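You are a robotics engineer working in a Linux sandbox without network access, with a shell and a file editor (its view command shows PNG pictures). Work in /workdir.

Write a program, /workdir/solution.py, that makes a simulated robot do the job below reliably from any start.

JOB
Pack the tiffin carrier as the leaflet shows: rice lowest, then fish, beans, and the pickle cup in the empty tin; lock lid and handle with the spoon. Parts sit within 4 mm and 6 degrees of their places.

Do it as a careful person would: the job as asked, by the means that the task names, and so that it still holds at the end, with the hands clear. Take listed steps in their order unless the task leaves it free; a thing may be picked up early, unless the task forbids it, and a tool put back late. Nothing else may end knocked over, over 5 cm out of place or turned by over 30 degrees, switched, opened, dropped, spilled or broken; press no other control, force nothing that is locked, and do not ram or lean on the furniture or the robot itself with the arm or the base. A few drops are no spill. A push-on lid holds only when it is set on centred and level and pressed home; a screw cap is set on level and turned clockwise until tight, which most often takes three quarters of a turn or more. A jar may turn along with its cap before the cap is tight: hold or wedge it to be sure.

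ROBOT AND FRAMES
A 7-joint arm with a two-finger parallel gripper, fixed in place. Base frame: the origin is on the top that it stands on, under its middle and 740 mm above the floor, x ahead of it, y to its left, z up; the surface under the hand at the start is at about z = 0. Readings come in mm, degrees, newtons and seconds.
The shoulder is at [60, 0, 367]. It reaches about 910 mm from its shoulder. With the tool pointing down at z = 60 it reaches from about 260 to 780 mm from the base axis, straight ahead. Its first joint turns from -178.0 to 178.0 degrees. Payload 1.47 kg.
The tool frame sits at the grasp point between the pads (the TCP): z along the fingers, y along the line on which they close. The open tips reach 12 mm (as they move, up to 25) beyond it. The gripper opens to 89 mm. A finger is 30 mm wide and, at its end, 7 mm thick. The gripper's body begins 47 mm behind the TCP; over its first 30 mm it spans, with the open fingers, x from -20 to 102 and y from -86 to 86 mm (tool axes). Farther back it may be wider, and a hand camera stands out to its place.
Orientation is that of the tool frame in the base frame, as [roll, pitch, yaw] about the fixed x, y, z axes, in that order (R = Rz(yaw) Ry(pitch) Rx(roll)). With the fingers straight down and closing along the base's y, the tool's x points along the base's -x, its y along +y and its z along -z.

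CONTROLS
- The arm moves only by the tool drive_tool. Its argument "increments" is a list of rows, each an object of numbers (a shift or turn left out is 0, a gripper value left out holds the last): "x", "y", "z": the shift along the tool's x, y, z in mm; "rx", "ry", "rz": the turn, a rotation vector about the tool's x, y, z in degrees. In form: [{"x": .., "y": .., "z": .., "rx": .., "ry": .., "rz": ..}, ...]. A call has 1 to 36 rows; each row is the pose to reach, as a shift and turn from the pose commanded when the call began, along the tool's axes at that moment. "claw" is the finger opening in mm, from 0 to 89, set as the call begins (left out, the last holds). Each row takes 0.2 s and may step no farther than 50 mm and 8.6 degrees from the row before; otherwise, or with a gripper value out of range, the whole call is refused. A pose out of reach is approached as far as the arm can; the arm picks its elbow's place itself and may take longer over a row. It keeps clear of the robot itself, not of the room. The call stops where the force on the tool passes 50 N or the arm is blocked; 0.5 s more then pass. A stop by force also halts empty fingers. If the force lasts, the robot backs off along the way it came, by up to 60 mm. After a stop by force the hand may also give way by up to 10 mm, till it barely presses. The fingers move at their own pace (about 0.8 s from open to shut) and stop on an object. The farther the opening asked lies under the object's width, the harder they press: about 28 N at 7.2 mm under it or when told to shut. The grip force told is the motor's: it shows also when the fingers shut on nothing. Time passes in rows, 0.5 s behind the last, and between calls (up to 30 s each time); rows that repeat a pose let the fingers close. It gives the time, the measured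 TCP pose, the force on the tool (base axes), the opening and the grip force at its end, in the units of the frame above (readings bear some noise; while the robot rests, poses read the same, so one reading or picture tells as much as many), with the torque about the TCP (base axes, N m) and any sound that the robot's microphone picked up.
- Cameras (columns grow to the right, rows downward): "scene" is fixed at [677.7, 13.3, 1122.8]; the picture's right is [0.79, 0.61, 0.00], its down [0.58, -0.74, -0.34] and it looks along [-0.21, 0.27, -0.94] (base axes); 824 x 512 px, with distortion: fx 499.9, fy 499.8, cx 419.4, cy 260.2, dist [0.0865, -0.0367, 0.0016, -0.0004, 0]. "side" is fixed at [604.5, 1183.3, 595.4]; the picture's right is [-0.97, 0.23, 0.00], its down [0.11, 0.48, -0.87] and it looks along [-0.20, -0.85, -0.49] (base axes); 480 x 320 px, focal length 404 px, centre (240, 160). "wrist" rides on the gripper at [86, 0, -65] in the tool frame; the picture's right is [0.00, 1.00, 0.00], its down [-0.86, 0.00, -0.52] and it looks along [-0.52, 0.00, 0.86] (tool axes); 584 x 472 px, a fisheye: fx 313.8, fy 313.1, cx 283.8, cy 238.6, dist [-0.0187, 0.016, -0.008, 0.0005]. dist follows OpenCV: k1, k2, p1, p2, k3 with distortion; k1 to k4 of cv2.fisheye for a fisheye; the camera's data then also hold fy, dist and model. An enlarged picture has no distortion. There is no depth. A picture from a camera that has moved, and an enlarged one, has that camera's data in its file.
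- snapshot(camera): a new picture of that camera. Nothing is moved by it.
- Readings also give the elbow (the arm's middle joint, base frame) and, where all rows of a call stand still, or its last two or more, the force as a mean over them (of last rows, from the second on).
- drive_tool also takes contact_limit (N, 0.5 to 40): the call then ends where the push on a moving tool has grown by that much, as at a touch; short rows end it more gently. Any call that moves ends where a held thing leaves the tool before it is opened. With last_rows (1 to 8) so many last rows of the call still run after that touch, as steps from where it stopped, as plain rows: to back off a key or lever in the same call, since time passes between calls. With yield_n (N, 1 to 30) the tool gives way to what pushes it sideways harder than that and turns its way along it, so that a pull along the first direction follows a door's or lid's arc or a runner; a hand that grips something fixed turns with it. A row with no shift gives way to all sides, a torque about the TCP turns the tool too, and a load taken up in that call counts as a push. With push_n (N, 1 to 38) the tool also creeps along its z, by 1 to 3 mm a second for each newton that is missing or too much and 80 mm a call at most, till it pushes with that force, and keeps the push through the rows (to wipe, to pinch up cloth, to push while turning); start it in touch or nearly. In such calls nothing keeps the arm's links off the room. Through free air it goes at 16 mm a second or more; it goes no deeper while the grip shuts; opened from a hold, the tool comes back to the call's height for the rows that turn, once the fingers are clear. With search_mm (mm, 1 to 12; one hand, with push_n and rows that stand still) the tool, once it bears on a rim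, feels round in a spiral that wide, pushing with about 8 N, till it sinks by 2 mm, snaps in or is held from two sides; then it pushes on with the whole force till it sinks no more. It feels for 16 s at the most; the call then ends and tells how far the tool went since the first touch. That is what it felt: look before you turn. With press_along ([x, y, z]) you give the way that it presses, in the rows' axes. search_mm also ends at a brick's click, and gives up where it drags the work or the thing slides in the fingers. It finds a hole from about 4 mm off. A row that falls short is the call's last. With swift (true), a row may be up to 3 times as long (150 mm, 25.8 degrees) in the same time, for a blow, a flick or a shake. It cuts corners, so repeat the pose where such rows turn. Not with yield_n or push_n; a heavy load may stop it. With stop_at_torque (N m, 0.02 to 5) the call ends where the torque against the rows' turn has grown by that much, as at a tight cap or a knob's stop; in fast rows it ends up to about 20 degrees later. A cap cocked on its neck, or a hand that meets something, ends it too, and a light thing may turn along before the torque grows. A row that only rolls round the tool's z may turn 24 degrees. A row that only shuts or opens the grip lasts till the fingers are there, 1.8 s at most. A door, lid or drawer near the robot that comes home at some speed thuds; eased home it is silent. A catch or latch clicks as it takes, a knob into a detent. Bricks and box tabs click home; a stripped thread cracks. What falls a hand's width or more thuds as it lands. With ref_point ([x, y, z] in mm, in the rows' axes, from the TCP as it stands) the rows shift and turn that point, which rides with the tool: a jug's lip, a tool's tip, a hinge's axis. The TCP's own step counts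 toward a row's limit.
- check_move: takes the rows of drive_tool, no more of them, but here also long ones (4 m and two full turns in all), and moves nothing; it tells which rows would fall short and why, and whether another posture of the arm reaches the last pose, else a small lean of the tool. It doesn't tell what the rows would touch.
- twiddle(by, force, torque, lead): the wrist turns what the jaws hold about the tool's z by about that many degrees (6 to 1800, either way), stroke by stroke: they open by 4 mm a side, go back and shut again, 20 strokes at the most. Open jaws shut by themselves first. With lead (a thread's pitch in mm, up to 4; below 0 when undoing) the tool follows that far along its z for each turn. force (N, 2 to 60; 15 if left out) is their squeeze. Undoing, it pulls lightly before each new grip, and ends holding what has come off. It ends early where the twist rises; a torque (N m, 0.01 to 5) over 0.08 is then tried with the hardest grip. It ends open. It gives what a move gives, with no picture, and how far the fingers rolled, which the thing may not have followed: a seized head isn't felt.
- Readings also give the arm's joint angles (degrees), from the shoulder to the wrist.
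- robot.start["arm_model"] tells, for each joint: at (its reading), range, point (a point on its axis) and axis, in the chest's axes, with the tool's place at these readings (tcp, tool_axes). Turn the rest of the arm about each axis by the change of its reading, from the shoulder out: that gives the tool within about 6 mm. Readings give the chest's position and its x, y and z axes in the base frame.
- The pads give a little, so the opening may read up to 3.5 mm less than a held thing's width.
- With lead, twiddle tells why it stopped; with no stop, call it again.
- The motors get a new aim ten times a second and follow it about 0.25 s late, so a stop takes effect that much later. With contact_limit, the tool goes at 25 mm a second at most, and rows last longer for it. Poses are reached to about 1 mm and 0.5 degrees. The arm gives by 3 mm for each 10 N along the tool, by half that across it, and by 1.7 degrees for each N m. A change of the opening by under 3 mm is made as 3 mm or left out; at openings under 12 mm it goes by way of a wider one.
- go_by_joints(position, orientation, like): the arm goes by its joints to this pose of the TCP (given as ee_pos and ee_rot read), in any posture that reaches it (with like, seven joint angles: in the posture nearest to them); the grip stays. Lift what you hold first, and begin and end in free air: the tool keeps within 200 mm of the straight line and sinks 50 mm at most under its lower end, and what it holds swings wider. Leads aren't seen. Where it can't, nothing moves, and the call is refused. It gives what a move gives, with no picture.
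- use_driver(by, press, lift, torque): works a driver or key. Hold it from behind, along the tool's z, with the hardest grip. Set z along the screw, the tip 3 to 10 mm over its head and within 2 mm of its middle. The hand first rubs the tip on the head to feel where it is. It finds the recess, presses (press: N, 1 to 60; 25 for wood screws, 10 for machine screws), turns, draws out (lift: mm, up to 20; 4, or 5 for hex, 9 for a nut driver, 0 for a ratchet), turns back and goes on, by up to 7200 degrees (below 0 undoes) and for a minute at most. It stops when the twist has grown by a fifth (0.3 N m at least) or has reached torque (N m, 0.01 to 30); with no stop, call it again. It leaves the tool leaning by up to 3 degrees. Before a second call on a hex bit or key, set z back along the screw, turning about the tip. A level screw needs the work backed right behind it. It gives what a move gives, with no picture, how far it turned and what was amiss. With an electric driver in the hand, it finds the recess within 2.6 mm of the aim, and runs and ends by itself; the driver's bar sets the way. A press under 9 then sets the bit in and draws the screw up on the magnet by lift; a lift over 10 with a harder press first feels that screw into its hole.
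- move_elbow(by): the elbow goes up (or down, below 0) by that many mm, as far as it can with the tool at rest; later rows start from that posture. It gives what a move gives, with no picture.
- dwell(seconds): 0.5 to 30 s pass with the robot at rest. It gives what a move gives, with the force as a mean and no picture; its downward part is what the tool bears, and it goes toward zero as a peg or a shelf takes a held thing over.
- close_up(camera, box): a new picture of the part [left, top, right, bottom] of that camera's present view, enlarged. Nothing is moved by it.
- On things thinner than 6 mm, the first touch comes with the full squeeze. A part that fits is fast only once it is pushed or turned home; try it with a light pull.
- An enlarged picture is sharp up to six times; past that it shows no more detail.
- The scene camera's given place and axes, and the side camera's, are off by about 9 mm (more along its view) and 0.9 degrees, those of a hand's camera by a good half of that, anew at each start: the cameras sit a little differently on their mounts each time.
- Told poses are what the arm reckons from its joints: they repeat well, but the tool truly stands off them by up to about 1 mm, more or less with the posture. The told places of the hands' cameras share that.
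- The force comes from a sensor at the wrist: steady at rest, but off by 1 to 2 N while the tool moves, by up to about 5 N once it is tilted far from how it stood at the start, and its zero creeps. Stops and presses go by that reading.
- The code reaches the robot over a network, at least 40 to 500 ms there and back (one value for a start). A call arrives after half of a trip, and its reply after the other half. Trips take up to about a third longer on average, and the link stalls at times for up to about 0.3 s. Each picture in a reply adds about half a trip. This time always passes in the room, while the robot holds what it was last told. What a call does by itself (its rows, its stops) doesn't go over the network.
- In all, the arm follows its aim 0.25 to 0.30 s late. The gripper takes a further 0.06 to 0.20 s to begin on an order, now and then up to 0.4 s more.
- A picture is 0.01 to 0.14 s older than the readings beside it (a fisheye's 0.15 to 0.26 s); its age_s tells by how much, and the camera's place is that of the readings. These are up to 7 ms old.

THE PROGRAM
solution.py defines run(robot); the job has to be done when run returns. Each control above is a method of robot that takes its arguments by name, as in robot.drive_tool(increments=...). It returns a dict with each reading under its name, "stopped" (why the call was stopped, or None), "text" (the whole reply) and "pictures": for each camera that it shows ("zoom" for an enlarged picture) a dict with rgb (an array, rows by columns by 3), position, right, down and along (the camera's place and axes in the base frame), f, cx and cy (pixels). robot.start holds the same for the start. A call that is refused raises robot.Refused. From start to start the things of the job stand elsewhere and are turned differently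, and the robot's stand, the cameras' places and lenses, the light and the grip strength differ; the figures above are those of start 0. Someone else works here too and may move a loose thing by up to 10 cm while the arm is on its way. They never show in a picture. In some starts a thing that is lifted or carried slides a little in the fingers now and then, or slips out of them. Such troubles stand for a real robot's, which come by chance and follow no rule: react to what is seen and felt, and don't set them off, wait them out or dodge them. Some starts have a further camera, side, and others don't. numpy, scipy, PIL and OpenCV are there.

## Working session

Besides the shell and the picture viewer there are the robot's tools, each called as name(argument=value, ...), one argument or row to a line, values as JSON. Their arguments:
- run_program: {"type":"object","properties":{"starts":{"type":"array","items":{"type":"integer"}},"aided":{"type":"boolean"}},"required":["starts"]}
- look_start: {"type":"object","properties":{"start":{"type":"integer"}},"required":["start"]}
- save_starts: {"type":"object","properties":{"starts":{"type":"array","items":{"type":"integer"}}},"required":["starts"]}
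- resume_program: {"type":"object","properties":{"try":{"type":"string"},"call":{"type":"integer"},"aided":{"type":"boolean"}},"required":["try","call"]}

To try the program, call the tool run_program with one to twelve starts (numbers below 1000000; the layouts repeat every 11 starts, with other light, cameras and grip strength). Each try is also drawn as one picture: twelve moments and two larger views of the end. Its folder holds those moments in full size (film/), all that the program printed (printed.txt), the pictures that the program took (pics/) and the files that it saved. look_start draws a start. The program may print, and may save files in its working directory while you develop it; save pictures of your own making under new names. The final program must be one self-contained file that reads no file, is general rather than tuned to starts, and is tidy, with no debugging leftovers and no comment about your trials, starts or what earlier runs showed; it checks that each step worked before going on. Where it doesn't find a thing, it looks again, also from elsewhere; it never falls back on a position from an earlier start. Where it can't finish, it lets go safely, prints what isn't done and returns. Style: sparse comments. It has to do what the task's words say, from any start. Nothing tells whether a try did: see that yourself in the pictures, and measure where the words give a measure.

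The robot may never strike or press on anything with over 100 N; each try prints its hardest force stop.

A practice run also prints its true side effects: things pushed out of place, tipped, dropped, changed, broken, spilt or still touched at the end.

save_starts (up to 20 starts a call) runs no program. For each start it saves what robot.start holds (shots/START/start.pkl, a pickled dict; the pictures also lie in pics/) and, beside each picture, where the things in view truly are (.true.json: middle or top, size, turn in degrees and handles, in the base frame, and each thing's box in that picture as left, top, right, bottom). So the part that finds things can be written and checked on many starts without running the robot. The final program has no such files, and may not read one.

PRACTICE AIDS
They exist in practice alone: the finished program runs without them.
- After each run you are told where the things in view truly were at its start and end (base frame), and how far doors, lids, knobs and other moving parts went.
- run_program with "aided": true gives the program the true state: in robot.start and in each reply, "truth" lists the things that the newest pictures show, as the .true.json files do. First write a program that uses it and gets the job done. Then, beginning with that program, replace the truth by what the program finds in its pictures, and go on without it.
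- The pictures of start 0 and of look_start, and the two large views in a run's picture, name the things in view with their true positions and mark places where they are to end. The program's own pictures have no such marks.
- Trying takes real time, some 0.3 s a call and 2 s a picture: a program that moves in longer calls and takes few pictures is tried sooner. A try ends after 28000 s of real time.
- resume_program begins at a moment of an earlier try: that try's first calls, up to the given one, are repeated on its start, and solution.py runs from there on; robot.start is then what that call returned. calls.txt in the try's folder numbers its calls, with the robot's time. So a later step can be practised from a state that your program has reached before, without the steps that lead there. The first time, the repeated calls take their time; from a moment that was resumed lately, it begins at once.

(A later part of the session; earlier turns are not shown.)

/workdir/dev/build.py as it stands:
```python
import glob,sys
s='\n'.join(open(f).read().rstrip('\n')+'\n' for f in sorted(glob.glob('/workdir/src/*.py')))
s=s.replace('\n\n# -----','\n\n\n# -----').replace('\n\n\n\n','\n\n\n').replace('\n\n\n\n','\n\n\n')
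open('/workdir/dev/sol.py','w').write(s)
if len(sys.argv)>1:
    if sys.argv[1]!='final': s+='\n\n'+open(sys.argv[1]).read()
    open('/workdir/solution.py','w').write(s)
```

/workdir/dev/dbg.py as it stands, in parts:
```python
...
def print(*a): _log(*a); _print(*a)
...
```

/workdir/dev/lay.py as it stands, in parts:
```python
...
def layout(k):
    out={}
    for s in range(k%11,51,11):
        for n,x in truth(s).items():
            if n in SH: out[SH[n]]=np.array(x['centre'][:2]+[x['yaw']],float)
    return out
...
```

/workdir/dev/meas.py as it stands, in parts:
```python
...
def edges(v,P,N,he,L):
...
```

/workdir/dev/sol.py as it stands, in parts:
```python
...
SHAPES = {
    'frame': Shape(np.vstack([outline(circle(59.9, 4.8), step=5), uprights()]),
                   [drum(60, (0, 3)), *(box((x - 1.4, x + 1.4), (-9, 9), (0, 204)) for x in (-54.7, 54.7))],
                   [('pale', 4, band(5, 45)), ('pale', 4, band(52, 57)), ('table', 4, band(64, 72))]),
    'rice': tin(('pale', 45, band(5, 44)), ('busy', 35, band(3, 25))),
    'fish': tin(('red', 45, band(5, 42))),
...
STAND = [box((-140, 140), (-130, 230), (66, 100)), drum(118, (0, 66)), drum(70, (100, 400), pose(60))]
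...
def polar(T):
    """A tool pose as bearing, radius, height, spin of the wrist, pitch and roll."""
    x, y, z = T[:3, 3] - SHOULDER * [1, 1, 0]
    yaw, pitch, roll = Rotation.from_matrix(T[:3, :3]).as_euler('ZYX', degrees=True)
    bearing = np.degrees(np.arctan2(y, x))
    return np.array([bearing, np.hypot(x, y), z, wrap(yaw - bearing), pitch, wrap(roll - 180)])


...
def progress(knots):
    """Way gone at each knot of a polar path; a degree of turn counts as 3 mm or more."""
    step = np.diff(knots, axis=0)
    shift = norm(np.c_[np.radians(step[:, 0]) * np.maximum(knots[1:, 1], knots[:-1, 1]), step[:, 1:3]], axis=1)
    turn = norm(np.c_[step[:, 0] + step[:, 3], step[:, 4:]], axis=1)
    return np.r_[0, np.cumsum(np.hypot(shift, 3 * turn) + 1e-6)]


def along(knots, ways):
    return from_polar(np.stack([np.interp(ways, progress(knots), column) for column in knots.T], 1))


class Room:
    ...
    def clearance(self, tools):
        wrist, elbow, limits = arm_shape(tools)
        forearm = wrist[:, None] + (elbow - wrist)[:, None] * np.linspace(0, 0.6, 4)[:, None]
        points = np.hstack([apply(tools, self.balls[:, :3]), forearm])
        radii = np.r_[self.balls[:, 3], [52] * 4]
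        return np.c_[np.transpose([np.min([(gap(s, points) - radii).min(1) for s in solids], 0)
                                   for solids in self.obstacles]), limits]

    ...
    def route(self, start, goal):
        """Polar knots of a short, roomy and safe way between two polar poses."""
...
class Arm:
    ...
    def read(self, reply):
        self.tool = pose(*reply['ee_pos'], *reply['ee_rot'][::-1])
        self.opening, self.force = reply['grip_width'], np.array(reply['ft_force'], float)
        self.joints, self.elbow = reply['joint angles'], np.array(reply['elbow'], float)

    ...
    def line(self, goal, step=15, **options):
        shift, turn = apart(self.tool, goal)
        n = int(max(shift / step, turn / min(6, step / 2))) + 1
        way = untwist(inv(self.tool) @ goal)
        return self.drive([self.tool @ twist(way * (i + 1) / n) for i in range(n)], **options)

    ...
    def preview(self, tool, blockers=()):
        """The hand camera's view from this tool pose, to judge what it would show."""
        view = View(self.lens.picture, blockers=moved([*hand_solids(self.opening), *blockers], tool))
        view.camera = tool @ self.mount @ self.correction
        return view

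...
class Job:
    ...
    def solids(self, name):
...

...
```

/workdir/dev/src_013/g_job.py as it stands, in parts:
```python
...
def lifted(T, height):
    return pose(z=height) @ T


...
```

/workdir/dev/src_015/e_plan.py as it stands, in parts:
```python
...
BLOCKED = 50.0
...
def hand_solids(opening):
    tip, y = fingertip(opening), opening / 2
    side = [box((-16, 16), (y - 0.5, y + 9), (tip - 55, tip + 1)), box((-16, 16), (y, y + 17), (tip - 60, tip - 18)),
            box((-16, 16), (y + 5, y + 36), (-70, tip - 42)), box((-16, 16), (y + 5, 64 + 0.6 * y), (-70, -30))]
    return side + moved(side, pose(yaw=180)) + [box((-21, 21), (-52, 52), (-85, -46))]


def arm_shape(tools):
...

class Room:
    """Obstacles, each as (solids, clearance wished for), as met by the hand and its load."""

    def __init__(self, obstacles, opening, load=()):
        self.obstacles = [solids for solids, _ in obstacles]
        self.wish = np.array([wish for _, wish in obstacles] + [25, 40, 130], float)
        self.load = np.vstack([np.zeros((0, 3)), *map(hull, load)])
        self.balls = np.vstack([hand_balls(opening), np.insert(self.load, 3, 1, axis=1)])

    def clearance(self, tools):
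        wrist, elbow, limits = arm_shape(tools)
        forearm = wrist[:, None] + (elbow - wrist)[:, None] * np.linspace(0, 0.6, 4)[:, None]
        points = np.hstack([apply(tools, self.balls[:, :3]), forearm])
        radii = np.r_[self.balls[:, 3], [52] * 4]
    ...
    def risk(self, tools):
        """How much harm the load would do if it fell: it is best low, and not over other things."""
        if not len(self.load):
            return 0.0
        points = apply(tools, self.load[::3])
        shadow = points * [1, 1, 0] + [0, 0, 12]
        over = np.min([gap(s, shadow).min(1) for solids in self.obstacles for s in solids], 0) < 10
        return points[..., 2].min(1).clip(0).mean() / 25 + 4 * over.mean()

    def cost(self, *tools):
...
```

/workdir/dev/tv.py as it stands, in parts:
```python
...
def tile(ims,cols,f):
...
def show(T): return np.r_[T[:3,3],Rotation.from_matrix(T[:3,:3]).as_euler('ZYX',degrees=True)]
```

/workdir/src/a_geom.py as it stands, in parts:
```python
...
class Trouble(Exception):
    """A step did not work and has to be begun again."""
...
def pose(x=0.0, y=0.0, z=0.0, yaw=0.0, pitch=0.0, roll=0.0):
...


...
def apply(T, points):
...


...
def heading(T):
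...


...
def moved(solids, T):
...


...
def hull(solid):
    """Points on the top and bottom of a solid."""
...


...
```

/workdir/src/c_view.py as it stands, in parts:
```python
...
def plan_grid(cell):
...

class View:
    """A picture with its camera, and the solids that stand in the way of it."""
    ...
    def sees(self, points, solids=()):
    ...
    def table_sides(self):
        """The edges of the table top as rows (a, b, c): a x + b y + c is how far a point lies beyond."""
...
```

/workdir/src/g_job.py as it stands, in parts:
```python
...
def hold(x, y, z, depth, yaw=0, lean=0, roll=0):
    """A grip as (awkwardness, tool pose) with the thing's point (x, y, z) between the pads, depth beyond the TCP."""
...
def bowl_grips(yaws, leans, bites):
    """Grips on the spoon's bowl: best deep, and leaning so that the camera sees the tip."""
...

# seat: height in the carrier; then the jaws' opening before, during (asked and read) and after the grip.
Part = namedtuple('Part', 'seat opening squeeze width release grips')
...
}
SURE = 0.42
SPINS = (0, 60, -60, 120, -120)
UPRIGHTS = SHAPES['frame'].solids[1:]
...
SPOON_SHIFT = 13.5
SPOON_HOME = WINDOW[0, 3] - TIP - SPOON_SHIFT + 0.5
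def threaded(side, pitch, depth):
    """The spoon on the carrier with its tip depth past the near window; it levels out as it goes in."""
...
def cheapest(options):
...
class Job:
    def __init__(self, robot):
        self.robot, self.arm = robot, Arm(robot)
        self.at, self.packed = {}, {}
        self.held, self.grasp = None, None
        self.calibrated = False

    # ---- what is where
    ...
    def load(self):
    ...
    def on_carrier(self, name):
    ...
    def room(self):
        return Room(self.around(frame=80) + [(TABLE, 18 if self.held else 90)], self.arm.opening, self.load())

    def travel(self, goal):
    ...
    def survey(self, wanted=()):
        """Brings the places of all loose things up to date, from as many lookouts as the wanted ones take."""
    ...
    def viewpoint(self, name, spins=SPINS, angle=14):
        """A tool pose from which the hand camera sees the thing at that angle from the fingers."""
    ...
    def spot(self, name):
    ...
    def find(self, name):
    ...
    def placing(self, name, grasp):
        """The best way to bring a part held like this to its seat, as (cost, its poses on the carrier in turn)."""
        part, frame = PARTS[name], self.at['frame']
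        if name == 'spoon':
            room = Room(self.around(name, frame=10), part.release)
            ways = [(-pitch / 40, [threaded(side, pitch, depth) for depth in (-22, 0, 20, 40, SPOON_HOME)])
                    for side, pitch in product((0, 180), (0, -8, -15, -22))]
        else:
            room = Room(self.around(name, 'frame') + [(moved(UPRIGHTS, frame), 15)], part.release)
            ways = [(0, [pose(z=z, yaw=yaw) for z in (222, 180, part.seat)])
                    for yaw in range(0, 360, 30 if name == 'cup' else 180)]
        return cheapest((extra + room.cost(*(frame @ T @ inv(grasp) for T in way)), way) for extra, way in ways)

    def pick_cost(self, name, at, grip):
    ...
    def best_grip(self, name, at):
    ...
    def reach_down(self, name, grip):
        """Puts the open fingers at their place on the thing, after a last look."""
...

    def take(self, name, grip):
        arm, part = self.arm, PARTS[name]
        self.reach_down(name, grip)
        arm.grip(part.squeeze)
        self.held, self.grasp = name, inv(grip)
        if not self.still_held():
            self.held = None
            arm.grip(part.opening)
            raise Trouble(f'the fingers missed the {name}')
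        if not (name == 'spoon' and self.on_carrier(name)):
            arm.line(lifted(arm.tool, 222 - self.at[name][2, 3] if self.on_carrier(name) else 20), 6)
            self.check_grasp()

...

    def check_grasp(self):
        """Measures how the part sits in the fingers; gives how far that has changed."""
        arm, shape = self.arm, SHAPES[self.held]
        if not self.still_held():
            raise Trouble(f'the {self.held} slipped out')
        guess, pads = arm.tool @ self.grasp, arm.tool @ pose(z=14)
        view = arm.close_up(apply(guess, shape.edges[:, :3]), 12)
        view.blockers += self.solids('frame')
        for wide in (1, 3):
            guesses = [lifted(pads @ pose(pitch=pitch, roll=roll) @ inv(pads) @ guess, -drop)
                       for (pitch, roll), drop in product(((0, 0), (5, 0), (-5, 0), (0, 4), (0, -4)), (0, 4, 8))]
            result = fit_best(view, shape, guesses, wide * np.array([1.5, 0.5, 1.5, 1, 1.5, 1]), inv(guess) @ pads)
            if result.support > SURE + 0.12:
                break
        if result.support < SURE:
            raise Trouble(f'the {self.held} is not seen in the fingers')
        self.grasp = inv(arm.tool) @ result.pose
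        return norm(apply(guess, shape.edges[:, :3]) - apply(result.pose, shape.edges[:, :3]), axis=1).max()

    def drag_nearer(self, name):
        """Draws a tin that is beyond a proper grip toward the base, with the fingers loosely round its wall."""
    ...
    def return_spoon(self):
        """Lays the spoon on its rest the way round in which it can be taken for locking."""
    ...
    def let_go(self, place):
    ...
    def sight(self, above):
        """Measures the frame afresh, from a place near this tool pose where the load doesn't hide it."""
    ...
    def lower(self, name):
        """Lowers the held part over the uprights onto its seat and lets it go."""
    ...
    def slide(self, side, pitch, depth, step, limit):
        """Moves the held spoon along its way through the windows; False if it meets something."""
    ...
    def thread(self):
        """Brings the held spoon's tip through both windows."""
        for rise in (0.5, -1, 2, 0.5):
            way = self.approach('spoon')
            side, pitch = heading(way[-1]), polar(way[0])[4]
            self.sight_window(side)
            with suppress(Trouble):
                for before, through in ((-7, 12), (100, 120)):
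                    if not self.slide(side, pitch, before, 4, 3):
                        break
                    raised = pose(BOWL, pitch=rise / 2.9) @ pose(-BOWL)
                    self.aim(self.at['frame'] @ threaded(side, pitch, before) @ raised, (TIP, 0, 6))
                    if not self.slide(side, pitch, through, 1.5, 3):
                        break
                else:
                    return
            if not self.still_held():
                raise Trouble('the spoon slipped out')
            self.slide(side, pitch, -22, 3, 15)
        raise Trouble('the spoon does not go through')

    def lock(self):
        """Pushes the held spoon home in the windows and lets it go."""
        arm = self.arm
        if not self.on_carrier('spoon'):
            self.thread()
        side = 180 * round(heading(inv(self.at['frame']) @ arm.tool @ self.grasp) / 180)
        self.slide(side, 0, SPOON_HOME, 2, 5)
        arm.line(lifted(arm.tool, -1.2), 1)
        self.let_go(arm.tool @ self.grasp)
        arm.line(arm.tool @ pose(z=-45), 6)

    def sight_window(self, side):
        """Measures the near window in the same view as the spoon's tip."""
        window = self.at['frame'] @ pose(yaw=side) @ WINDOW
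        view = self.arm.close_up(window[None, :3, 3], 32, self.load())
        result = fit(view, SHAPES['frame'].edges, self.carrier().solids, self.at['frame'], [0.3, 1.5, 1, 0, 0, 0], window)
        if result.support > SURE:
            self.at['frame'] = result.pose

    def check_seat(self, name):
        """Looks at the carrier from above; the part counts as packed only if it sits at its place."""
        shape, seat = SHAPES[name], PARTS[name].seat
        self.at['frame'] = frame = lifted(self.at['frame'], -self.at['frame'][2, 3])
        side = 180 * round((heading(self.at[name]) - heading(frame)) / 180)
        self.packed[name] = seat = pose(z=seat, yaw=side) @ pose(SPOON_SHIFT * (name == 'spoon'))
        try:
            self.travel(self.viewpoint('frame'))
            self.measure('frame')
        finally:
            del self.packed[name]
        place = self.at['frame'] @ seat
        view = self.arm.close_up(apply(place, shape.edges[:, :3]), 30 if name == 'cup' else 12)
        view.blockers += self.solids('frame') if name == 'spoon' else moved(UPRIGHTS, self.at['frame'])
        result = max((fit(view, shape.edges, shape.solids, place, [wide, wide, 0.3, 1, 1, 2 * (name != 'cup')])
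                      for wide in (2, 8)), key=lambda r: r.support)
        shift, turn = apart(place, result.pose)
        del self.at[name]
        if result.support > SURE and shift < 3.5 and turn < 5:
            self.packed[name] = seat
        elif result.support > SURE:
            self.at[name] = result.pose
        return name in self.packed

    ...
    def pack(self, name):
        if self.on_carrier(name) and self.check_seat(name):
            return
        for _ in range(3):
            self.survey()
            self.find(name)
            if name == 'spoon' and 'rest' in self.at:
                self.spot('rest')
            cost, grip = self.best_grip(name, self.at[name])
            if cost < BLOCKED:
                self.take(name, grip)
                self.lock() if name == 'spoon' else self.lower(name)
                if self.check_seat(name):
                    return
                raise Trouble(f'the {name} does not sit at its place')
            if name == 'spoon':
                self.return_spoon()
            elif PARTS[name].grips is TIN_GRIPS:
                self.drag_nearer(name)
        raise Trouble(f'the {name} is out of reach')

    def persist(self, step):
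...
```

View /workdir/pics/o.png

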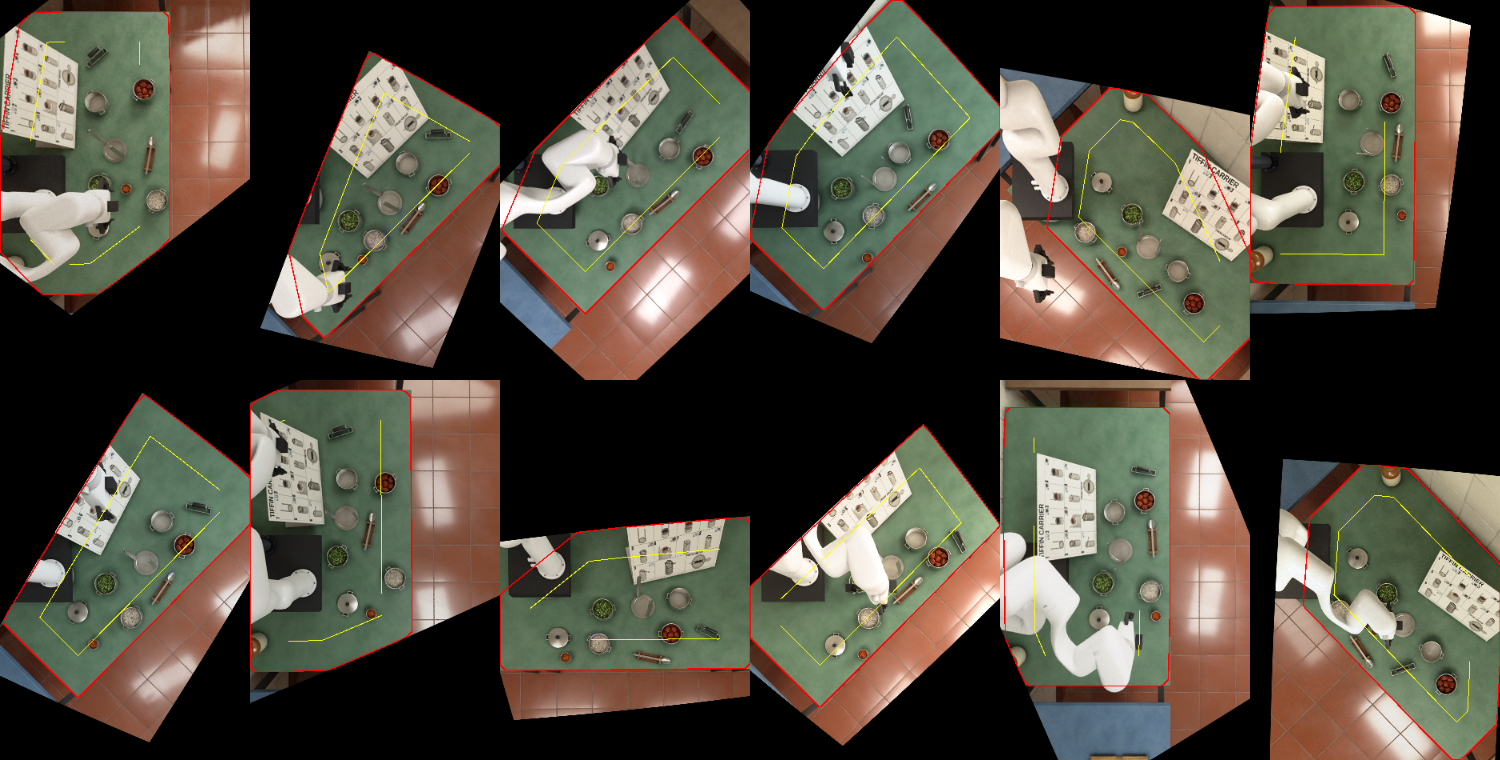

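```bash
cd /workdir; python3 - <<'E'
p='src/e_plan.py'; s=open(p).read()
s=s.replace('''class Room:
    """Obstacles, each as (solids, clearance wished for), as met by the hand and its load."""

    def __init__(self, obstacles, opening, load=()):
        self.obstacles = [solids for solids, _ in obstacles]
''','''def brink(sides, points):
    """0 for points well inside the table's sides, 1 at its edge, more beyond."""
    return np.clip(1 + (points[..., :2] @ sides[:, :2].T + sides[:, 2]).max(-1) / 220, 0, 2) ** 2


class Room:
    """Obstacles, each as (solids, clearance wished for), as met by the hand and its load."""

    def __init__(self, obstacles, opening, load=(), sides=None):
        self.obstacles, self.sides = [solids for solids, _ in obstacles], sides
''')
s=s.replace('''it is best low, and not over other things."""''','''it is best low, far from the edge and not over other things."""''')
s=s.replace('''        return points[..., 2].min(1).clip(0).mean() / 25 + 4 * over.mean()
''','''        fall = (10 + points[..., 2].min(1).clip(0)) / 25
        return np.mean(fall * (1 + 3 * brink(self.sides, points.mean(1))) + 4 * over)
''')
open(p,'w').write(s)

p='src/g_job.py'; s=open(p).read()
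a=s.index("# seat: height"); b=s.index("SURE = 0.42")
s=s[:a]+'''# seat: height in the carrier; then the jaws' opening before, during and after the grip.
Part = namedtuple('Part', 'seat opening width release grips')
TIN_GRIPS = [hold(0, y, 45 + abs(lean) / 6, 9, yaw, lean) for y, yaw, lean in product((-47.4, 47.4), (0, 180), (0, 9, -9))]
LEANS = (0, 14, -14, 27, -27)
PARTS = {
    **{name: Part(4 + 40 * i, 26, 5.5, 18, TIN_GRIPS) for i, name in enumerate(('rice', 'fish', 'beans', 'empty'))},
    'cup': Part(129, 68, 47.4, 57, [hold(0, 0, 15 + abs(lean) / 5, 14, yaw, lean)
                                    for yaw, lean in product(range(0, 360, 30), LEANS[:3])]),
    'lid': Part(164, 40, 17.4, 34, [hold(0, 0, 20 + abs(lean) / 4, 19, yaw, lean)
                                    for yaw, lean in product(range(0, 360, 30), (0, 12, -12))]),
    'handle': Part(177, 40, 16.4, 34, [hold(0, 0, 52, 8, *a) for a in product((0, 180), LEANS, LEANS)]),
    'spoon': Part(185, 42, 29.4, 42, bowl_grips([0], (15, 8, 0), (11, 8, 6))),
}
'''+s[b:]
s=s.replace("self.held, self.grasp = None, None\n","self.held, self.grasp = None, None\n        self.sides = View(robot.start['pictures']['scene']).table_sides()\n")
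s=s.replace("self.arm.opening, self.load())","self.arm.opening, self.load(), self.sides)")
s=s.replace('''            ways = [(-pitch / 40, [threaded(side, pitch, depth) for depth in (-22, 0, 20, 40, SPOON_HOME)])
                    for side, pitch in product((0, 180), (0, -8, -15, -22))]
''','''            ways = [(-pitch / 40 + 3 * brink(self.sides, (frame @ threaded(side, 0, -22))[:3, 3]),
                     [threaded(side, pitch, depth) for depth in (-22, 0, 20, 40, SPOON_HOME)])
                    for side, pitch in product((0, 180), (0, -8, -15, -22))]
''')
a=s.index("    def take(self, name, grip):"); b=s.index("    def check_grasp(self):")
s=s[:a]+'''    def grab(self, name, grip):
        self.reach_down(name, grip)
        self.arm.grip(0)
        self.held, self.grasp = name, inv(grip)
        if not self.still_held():
            self.held = None
            self.arm.grip(PARTS[name].opening)
            raise Trouble(f'the fingers missed the {name}')

    def take(self, name, grip):
        self.grab(name, grip)
        self.arm.line(lifted(self.arm.tool, 222 - self.at[name][2, 3] if self.on_carrier(name) else 20), 6)
        self.check_grasp()

    def still_held(self):
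        return abs(self.arm.opening - PARTS[self.held].width) < 3

'''+s[b:]
a=s.index("    def lock(self):"); b=s.index("    def sight_window(self, side):")
s=s[:a]+'''    def lock(self):
        """Slides the held spoon through both windows and lets it go."""
        arm = self.arm
        self.slide(self.thread(), 0, SPOON_HOME, 2, 5)
        arm.line(lifted(arm.tool, -1.2), 1)
        self.let_go(arm.tool @ self.grasp)
        arm.line(arm.tool @ pose(z=-45), 6)

    def nudge(self, name):
        """Shifts the cup in its tin, or the spoon in the windows, to its place."""
        arm, place = self.arm, self.at['frame'] @ self.seat(name)
        miss = place[:2, 3] - self.at[name][:2, 3]
        cost, grip = cheapest((extra + self.pick_cost(name, self.at[name], grip), grip) for extra, grip in PARTS[name].grips)
        if cost >= BLOCKED:
            raise Trouble(f'the {name} is out of reach')
        self.grab(name, grip)
        start = arm.tool
        for goal in (lifted(start, 1), pose(*miss, 1) @ start, pose(*miss) @ start):
            arm.line(goal, 1.5, contact_limit=5)
        self.let_go(place)
        arm.line(lifted(arm.tool, 270 - arm.tool[2, 3]), 8)

'''+s[b:]
s=s.replace('''        """Brings the held spoon's tip through both windows."""''','''        """Brings the held spoon's tip through both windows; gives the side from which."""''')
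s=s.replace('''                else:
                    return
            if not self.still_held():''','''                else:
                    return side
            if not self.still_held():''')
a=s.index("    def check_seat(self, name):"); b=s.index("        try:\n            self.travel(self.viewpoint('frame'))")
s=s[:a]+'''    def seat(self, name):
        """Where on the carrier a part belongs, the way round that it is."""
        side = 180 * round((heading(self.at[name]) - heading(self.at['frame'])) / 180)
        return pose(z=PARTS[name].seat, yaw=side) @ pose(SPOON_SHIFT * (name == 'spoon'))

    def check_seat(self, name):
        """Looks at the carrier from above; the part counts as packed only if it sits at its place."""
        shape = SHAPES[name]
        self.at['frame'] = lifted(self.at['frame'], -self.at['frame'][2, 3])
        self.packed[name] = seat = self.seat(name)
'''+s[b:]
s=s.replace('''        if result.support > SURE and shift < 3.5 and turn < 5:''','''        if result.support > SURE and shift < (2.3 if name in SHIFTY else 3.5) and turn < 5:''')
s=s.replace("SURE = 0.42\n","SHIFTY = ('cup', 'spoon')\nSURE = 0.42\n")
s=s.replace('''        if self.on_carrier(name) and self.check_seat(name):
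            return
        for _ in range(3):
            self.survey()
''','''        if self.on_carrier(name) and self.check_seat(name):
            return
        for _ in range(3):
            if name in SHIFTY and self.on_carrier(name):
                self.nudge(name)
                if self.check_seat(name):
                    return
                continue
            self.survey()
''')
open(p,'w').write(s)
E
sed -n '/    def pack/,/    def persist/p' src/g_job.py
```

```text
    def pack(self, name):
        if self.on_carrier(name) and self.check_seat(name):
            return
        for _ in range(3):
            if name in SHIFTY and self.on_carrier(name):
                self.nudge(name)
                if self.check_seat(name):
                    return
                continue
            self.survey()
            self.find(name)
            if name == 'spoon' and 'rest' in self.at:
                self.spot('rest')
            cost, grip = self.best_grip(name, self.at[name])
            if cost < BLOCKED:
                self.take(name, grip)
                self.lock() if name == 'spoon' else self.lower(name)
                if self.check_seat(name):
                    return
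                raise Trouble(f'the {name} does not sit at its place')
            if name == 'spoon':
                self.return_spoon()
            elif PARTS[name].grips is TIN_GRIPS:
                self.drag_nearer(name)
        raise Trouble(f'the {name} is out of reach')

    def persist(self, step):
```

```bash
cd /workdir; python3 - <<'E'
p='src/g_job.py'; s=open(p).read()
a=s.index("    def pack(self, name):"); b=s.index("    def persist(self, step):")
s=s[:a]+'''    def fetch(self, name):
        """Finds a loose part and takes it in a grip that will do for packing."""
        for _ in range(3):
            self.survey()
            self.find(name)
            if name == 'spoon' and 'rest' in self.at:
                self.spot('rest')
            cost, grip = self.best_grip(name, self.at[name])
            if cost < BLOCKED:
                return self.take(name, grip)
            if name == 'spoon':
                self.return_spoon()
            elif PARTS[name].grips is TIN_GRIPS:
                self.drag_nearer(name)
        raise Trouble(f'the {name} is out of reach')

    def pack(self, name):
        for _ in range(4):
            if self.on_carrier(name) and self.check_seat(name):
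                return
            if self.on_carrier(name) and name in SHIFTY:
                self.nudge(name)
            else:
                self.fetch(name)
                self.lock() if name == 'spoon' else self.lower(name)
        raise Trouble(f'the {name} does not sit at its place')

'''+s[b:]
open(p,'w').write(s)
E
python3 dev/build.py; cd dev; cat t_plan.py; cat > t_route.py <<'E'
from tv import *
class Rb:
    def __init__(s,k): s.start=pickle.load(open(f'/workdir/shots/{k}/start.pkl','rb'))
ks=[int(a) for a in sys.argv[1:]]; ims=[]
COL=[(200,200,200),(0,0,255),(0,200,0),(255,200,0),(0,128,255),(255,0,255),(255,0,0),(0,255,255)]
for col,k in enumerate(ks):
    L=layout(k); j=Job(Rb(k)); im=np.zeros((1000,520,3),np.uint8)
    px=lambda p:np.c_[60+p[:,0]*.5,360-p[:,1]*.45].astype(np.int32)
    j.at={n:pose(*v[:2],14.2*(n=='spoon'),v[2]) for n,v in L.items()}
    x,y=plan_grid(3); d=(np.dstack([x,y,np.ones_like(x)])@j.sides.T).max(-1); q=px(np.c_[x[abs(d)<2],y[abs(d)<2]]); q=q[(q>=0).all(1)&(q[:,0]<520)&(q[:,1]<700)]; im[q[:,1],q[:,0]]=(0,90,0)
    for s in STAND+[s for n,T in j.at.items() for s in moved(SHAPES[n].solids,T)]:
        cv2.polylines(im,[cv2.convexHull(px(hull(s)))],True,(90,90,90))
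    for n,c_ in zip(PARTS,COL):
        c,g=j.best_grip(n,j.at[n]); pc,way=j.placing(n,inv(g))
        if c<BLOCKED:
            j.held=n; j.grasp=inv(g); j.arm.tool=lifted(j.at[n]@g,20); j.arm.opening=PARTS[n].width
            out=[]
            j.travel=lambda T: out.append(T); j.measure=lambda *a,**k:True
            j.sight(j.at['frame']@(pose(z=250,yaw=heading(way[0])) if n=='spoon' else way[0])@g)
            if n=='spoon': out.append(j.at['frame']@way[0]@g)
            w0=0
            for o in out:
                t=time.time(); R=j.room(); kn=R.route(polar(j.arm.tool),polar(o)); t=time.time()-t; j.arm.tool=o
                w=np.linspace(0,progress(kn)[-1],60); T=along(kn,w); P=(T@inv(g))[:,:3,3]
                cv2.polylines(im,[px(P)],False,c_,1,cv2.LINE_AA); cv2.polylines(im,[np.c_[(w+w0)*.5,990-P[:,2]*.8].astype(np.int32)],False,c_,1,cv2.LINE_AA); w0=w[-1]
                print(k,n,'c %.1f %.1f'%(c,pc),'%.1fs'%t,'len %.0f'%w[-1],'clear',R.clearance(T).min().round(), 'end', (inv(j.at['frame'])@o@inv(g))[:3,3].round(),'grip',show(g)[3:].round())
        else: print(k,n,'BLOCKED')
        j.held=None; j.packed[n]=way[-1]; del j.at[n]
    ims.append(im)
tile(ims,len(ims),'/workdir/pics/o.png')
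E
python3 t_route.py 0 1 8
```

```text
from tv import *
class Rb:
    def __init__(s,k): s.start=pickle.load(open(f'/workdir/shots/{k}/start.pkl','rb'))
for k in range(11):
    L=layout(k); j=Job(Rb(k)); t=time.time()
    j.at={n:pose(*v[:2],14.2*(n=='spoon'),v[2]) for n,v in L.items()}; o=[]
    for n in PARTS:
        c,g=j.best_grip(n,j.at[n]); pc,way=j.placing(n,inv(g)); q=polar(j.at[n]@g); q2=polar(j.at['frame']@way[0]@g)
        o.append('%s %.1f+%.1f s%d>%d l%d%s'%(n[:3],c-pc,pc,q[3],q2[3],q[4],'/%d'%q[5] if abs(q[5])>1 else '')+(' r%d p%d'%(q2[1],polar(way[0])[4]) if n=='spoon' else ''))
        j.packed[n]=way[-1]; del j.at[n]
    print(k,' | '.join(o),'%.1fs'%(time.time()-t))
0 rice c 0.1 0.0 1.6s len 529 clear 19.0 end [-50. -47. 267.] grip [  0.   0. 180.]
0 fish c 0.0 0.0 1.5s len 495 clear 16.0 end [-50.  47. 267.] grip [180.   0. 180.]
0 beans c 0.1 0.0 1.5s len 505 clear 19.0 end [-50.  47. 267.] grip [  0.   0. 180.]
0 empty c 0.1 0.0 1.7s len 644 clear 19.0 end [-20. -82. 237.] grip [180.   0. 180.]
0 cup c 0.0 0.0 0.9s len 320 clear 19.0 end [  0. -40. 237.] grip [ 30.   0. 180.]
0 lid c 0.3 0.0 1.8s len 533 clear 16.0 end [  0. -24. 267.] grip [ -90.   12. -180.]
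0 handle c 0.4 0.0 1.6s len 608 clear 17.0 end [-18.  70. 267.] grip [  0. -14. 180.]
0 spoon c 0.4 0.3 1.3s len 373 clear 14.0 end [ 94.  70. 265.] grip [  0.   8. 180.]
0 spoon c 0.4 0.3 1.2s len 310 clear 14.0 end [-170.    0.  204.] grip [  0.   8. 180.]
1 rice c 0.0 0.0 1.3s len 341 clear 19.0 end [-50. -47. 267.] grip [180.   0. 180.]
1 fish c 0.0 0.0 1.4s len 450 clear 19.0 end [-50.  47. 267.] grip [  0.   0. 180.]
1 beans c 0.0 0.0 1.5s len 472 clear 19.0 end [-50.  47. 267.] grip [  0.   0. 180.]
1 empty c 0.1 0.0 1.2s len 313 clear 19.0 end [-50.  47. 267.] grip [  0.   0. 180.]
1 cup c 0.0 0.0 1.0s len 400 clear 19.0 end [  0. -40. 237.] grip [ 30.   0. 180.]
1 lid c 0.0 0.0 1.9s len 580 clear 19.0 end [  5. -61. 267.] grip [ 60.   0. 180.]
1 handle c 0.0 0.0 1.4s len 464 clear 15.0 end [-20.  70. 237.] grip [180.   0. 180.]
1 spoon c 1.1 1.1 1.5s len 491 clear 14.0 end [-96.  70. 295.] grip [  0.  15. 180.]
1 spoon c 1.1 1.1 1.3s len 345 clear 12.0 end [170.  -0. 188.] grip [  0.  15. 180.]
8 rice c 0.0 0.0 1.5s len 486 clear 19.0 end [-50.  47. 267.] grip [180.   0. 180.]
8 fish c 0.0 0.0 1.5s len 496 clear 19.0 end [-50.  47. 267.] grip [180.   0. 180.]
8 beans c 0.0 0.0 1.4s len 444 clear 19.0 end [-50.  47. 267.] grip [  0.   0. 180.]
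8 empty c 0.0 0.0 1.2s len 338 clear 19.0 end [-20.  82. 267.] grip [  0.   0. 180.]
8 cup c 0.0 0.0 1.2s len 584 clear 12.0 end [  0. -40. 237.] grip [-90.   0. 180.]
8 lid c 0.0 0.0 2.1s len 695 clear 14.0 end [ 20. -35. 267.] grip [-120.    0.  180.]
8 handle c 1.0 0.0 1.6s len 520 clear 14.0 end [-16. -70. 267.] grip [180. -27. 180.]
8 spoon c 0.6 0.4 1.6s len 507 clear 14.0 end [-92. -70. 295.] grip [  0.   0. 180.]
8 spoon c 0.6 0.4 1.3s len 343 clear 12.0 end [170.  -0. 188.] grip [  0.   0. 180.]
```

View /workdir/pics/o.png

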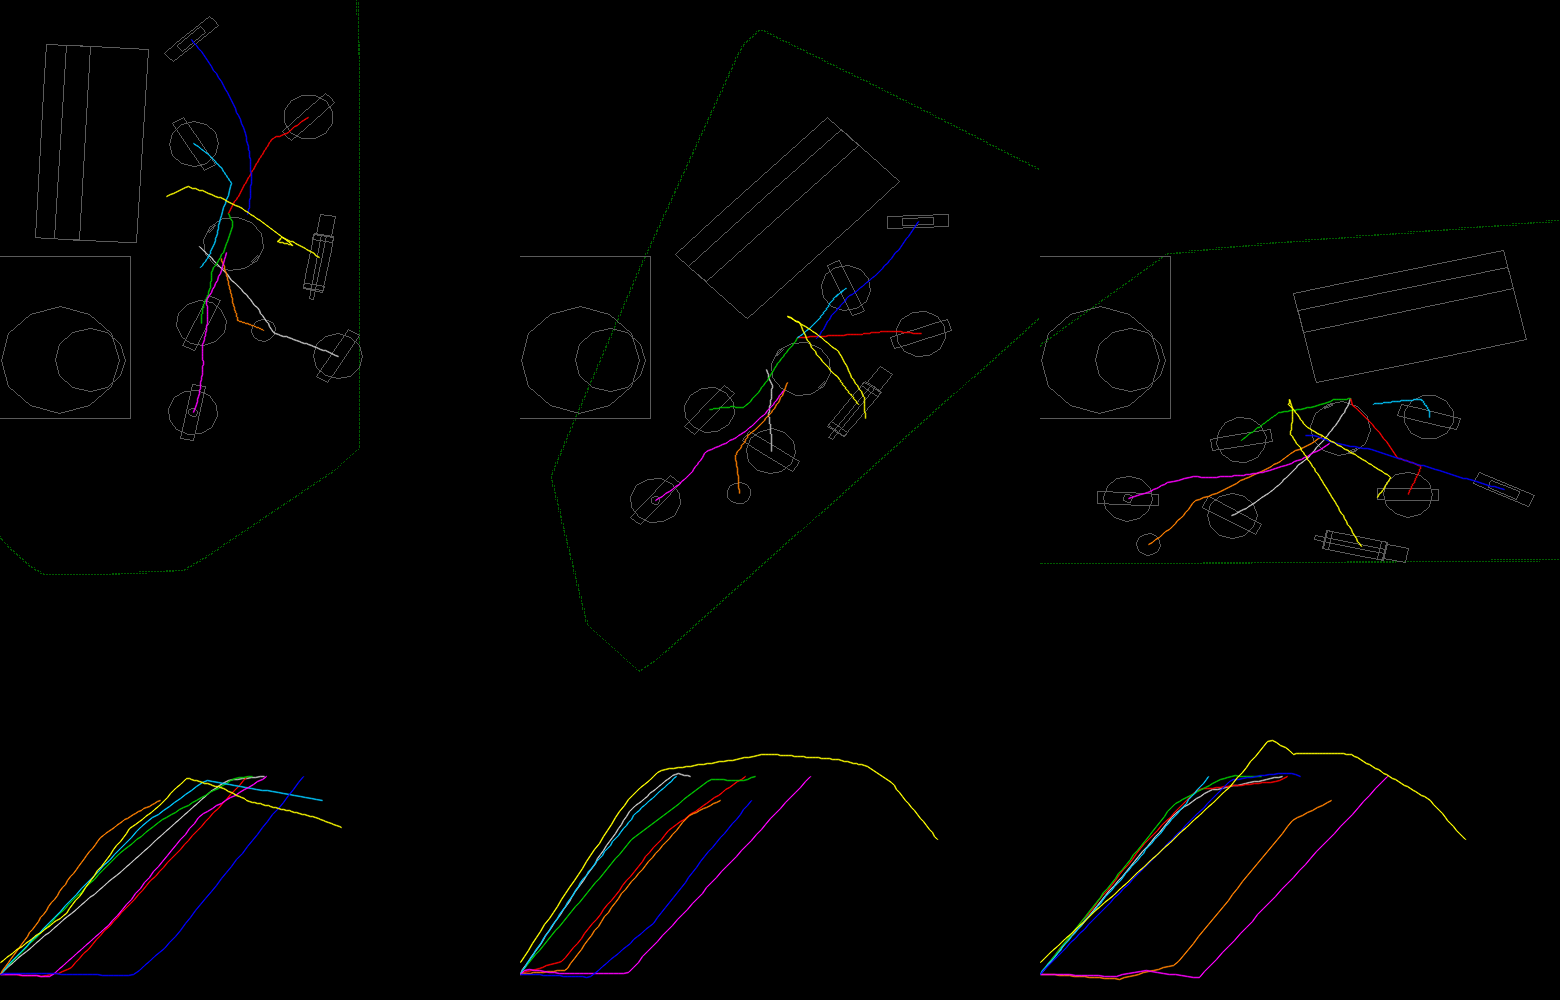

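```bash
cd /workdir/dev; cat > t_sight.py <<'E'
from tv import *
class Rb:
    def __init__(s,k): s.start=pickle.load(open(f'/workdir/shots/{k}/start.pkl','rb'))
for k in map(int,sys.argv[1:]):
    L=layout(k); j=Job(Rb(k))
    j.at={n:pose(*v[:2],14.2*(n=='spoon'),v[2]) for n,v in L.items()}
    for n in list(PARTS)[:-1]: j.packed[n]=pose(z=PARTS[n].seat); del j.at[n]
    n='spoon'; c,g=j.best_grip(n,j.at[n]); pc,way=j.placing(n,inv(g)); j.held=n; j.grasp=inv(g); j.arm.opening=29.4
    above=j.at['frame']@way[0]@g; frame=j.at['frame']; solids=j.solids('frame'); room=j.room()
    points=apply(frame,SHAPES['frame'].edges[::3,:3]); print(k,polar(above),len(points))
    for z in (15,45,75,105):
        print('z',z)
        for y in (0,35,70,110,150):
            o=[]
            for x in (80,50,20,-20,-60,-100,-140,-180,-220):
                tool=above.copy(); tool[:3,3]=(pose(*frame[:2,3],above[2,3]+z,heading(above))@pose(-x,-y))[:3,3]
                o.append('%.2f/%-3.0f'%(j.arm.preview(tool,j.load()).sees(points,solids).mean(),room.cost(tool)))
            print('  y%-4d'%y,*o)
E
python3 t_sight.py 1 8
```

```text
1 [-17.63 595.56 208.07 -23.37  15.     0.  ] 172
z 15
  y0    0.00/1   0.00/51  0.23/1   0.30/1   0.28/51  0.38/1   0.47/1   0.48/1   0.47/1  
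  y35   0.15/1   0.14/51  0.24/51  0.27/51  0.27/1   0.28/1   0.32/1   0.40/1   0.43/1  
  y70   0.19/0   0.28/1   0.40/1   0.41/1   0.34/0   0.33/0   0.23/0   0.24/0   0.26/0  
  y110  0.22/0   0.23/0   0.30/0   0.41/0   0.41/0   0.40/0   0.34/0   0.27/0   0.27/0  
  y150  0.11/0   0.24/0   0.29/0   0.31/0   0.42/0   0.49/0   0.35/0   0.35/0   0.34/0  
z 45
  y0    0.05/1   0.00/51  0.23/51  0.30/51  0.34/51  0.30/51  0.31/51  0.41/51  0.44/1  
  y35   0.13/0   0.13/1   0.28/51  0.27/51  0.33/1   0.33/1   0.31/1   0.36/1   0.40/0  
  y70   0.17/0   0.35/0   0.40/0   0.44/0   0.35/0   0.31/0   0.28/0   0.24/0   0.21/0  
  y110  0.22/0   0.27/0   0.37/0   0.47/0   0.47/0   0.48/0   0.37/0   0.44/0   0.39/0  
  y150  0.18/0   0.31/0   0.30/0   0.35/0   0.48/0   0.49/0   0.45/0   0.49/0   0.39/0  
z 75
  y0    0.14/0   0.02/1   0.23/1   0.30/1   0.33/1   0.35/0   0.26/0   0.30/0   0.34/0  
  y35   0.15/0   0.13/0   0.31/1   0.33/1   0.32/0   0.39/0   0.35/0   0.30/0   0.34/0  
  y70   0.17/0   0.27/0   0.39/0   0.41/0   0.39/0   0.31/0   0.32/0   0.33/0   0.24/0  
  y110  0.22/0   0.42/0   0.44/0   0.46/0   0.47/0   0.47/0   0.42/0   0.44/0   0.47/0  
  y150  0.26/0   0.33/0   0.37/0   0.47/0   0.47/0   0.49/0   0.49/0   0.49/0   0.49/0  
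z 105
  y0    0.16/0   0.09/0   0.25/0   0.27/0   0.31/0   0.34/0   0.35/0   0.37/0   0.30/0  
  y35   0.15/0   0.14/0   0.32/0   0.33/0   0.35/0   0.34/0   0.38/0   0.38/0   0.33/0  
  y70   0.18/0   0.19/0   0.38/0   0.40/0   0.40/0   0.37/0   0.35/0   0.35/0   0.34/0  
  y110  0.22/0   0.39/0   0.41/0   0.44/0   0.44/0   0.45/0   0.42/0   0.47/0   0.49/0  
  y150  0.25/0   0.47/0   0.45/0   0.46/0   0.47/0   0.47/0   0.48/0   0.49/0   0.49/0  
8 [-35.04 643.97 208.55 -28.96   0.     0.  ] 172
z 15
  y0    0.08/51  0.05/51  0.17/1   0.28/1   0.19/1   0.33/1   0.40/1   0.31/1   0.27/1  
  y35   0.15/1   0.22/51  0.22/51  0.26/51  0.26/51  0.28/1   0.28/1   0.24/1   0.25/1  
  y70   0.21/0   0.40/1   0.38/1   0.30/1   0.30/0   0.25/0   0.24/0   0.12/0   0.09/0  
  y110  0.31/0   0.30/0   0.34/0   0.39/0   0.31/0   0.32/0   0.18/0   0.15/0   0.10/0  
  y150  0.21/0   0.30/0   0.30/0   0.31/0   0.33/0   0.41/0   0.31/0   0.26/0   0.16/0  
z 45
  y0    0.16/1   0.15/51  0.20/51  0.26/51  0.24/51  0.18/51  0.30/51  0.40/51  0.43/1  
  y35   0.15/0   0.31/1   0.22/51  0.25/51  0.34/1   0.26/1   0.27/1   0.33/1   0.39/0  
  y70   0.21/0   0.39/0   0.41/0   0.37/0   0.30/0   0.31/0   0.21/0   0.13/0   0.26/0  
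  y110  0.38/0   0.44/0   0.45/0   0.46/0   0.35/0   0.37/0   0.29/0   0.23/0   0.15/0  
  y150  0.34/0   0.38/0   0.35/0   0.41/0   0.48/0   0.46/0   0.34/0   0.34/0   0.16/0  
z 75
  y0    0.16/0   0.28/1   0.22/1   0.26/1   0.31/0   0.17/0   0.22/0   0.34/0   0.35/0  
  y35   0.15/0   0.31/0   0.26/1   0.25/1   0.34/0   0.31/0   0.26/0   0.33/0   0.35/0  
  y70   0.22/0   0.39/0   0.40/0   0.38/0   0.28/0   0.29/0   0.21/0   0.15/0   0.23/0  
  y110  0.42/0   0.42/0   0.43/0   0.43/0   0.44/0   0.44/0   0.34/0   0.35/0   0.19/0  
  y150  0.46/0   0.49/0   0.47/0   0.46/0   0.47/0   0.43/0   0.38/0   0.41/0   0.22/0  
z 105
  y0    0.16/0   0.34/0   0.32/0   0.26/0   0.30/0   0.33/0   0.24/0   0.25/0   0.35/0  
  y35   0.15/0   0.34/0   0.34/0   0.30/0   0.32/0   0.38/0   0.28/0   0.31/0   0.36/0  
  y70   0.23/0   0.39/0   0.40/0   0.40/0   0.28/0   0.29/0   0.31/0   0.16/0   0.22/0  
  y110  0.46/0   0.42/0   0.42/0   0.43/0   0.44/0   0.42/0   0.40/0   0.40/0   0.24/0  
  y150  0.49/0   0.50/0   0.48/0   0.47/0   0.46/0   0.47/0   0.48/0   0.48/0   0.32/0  
```

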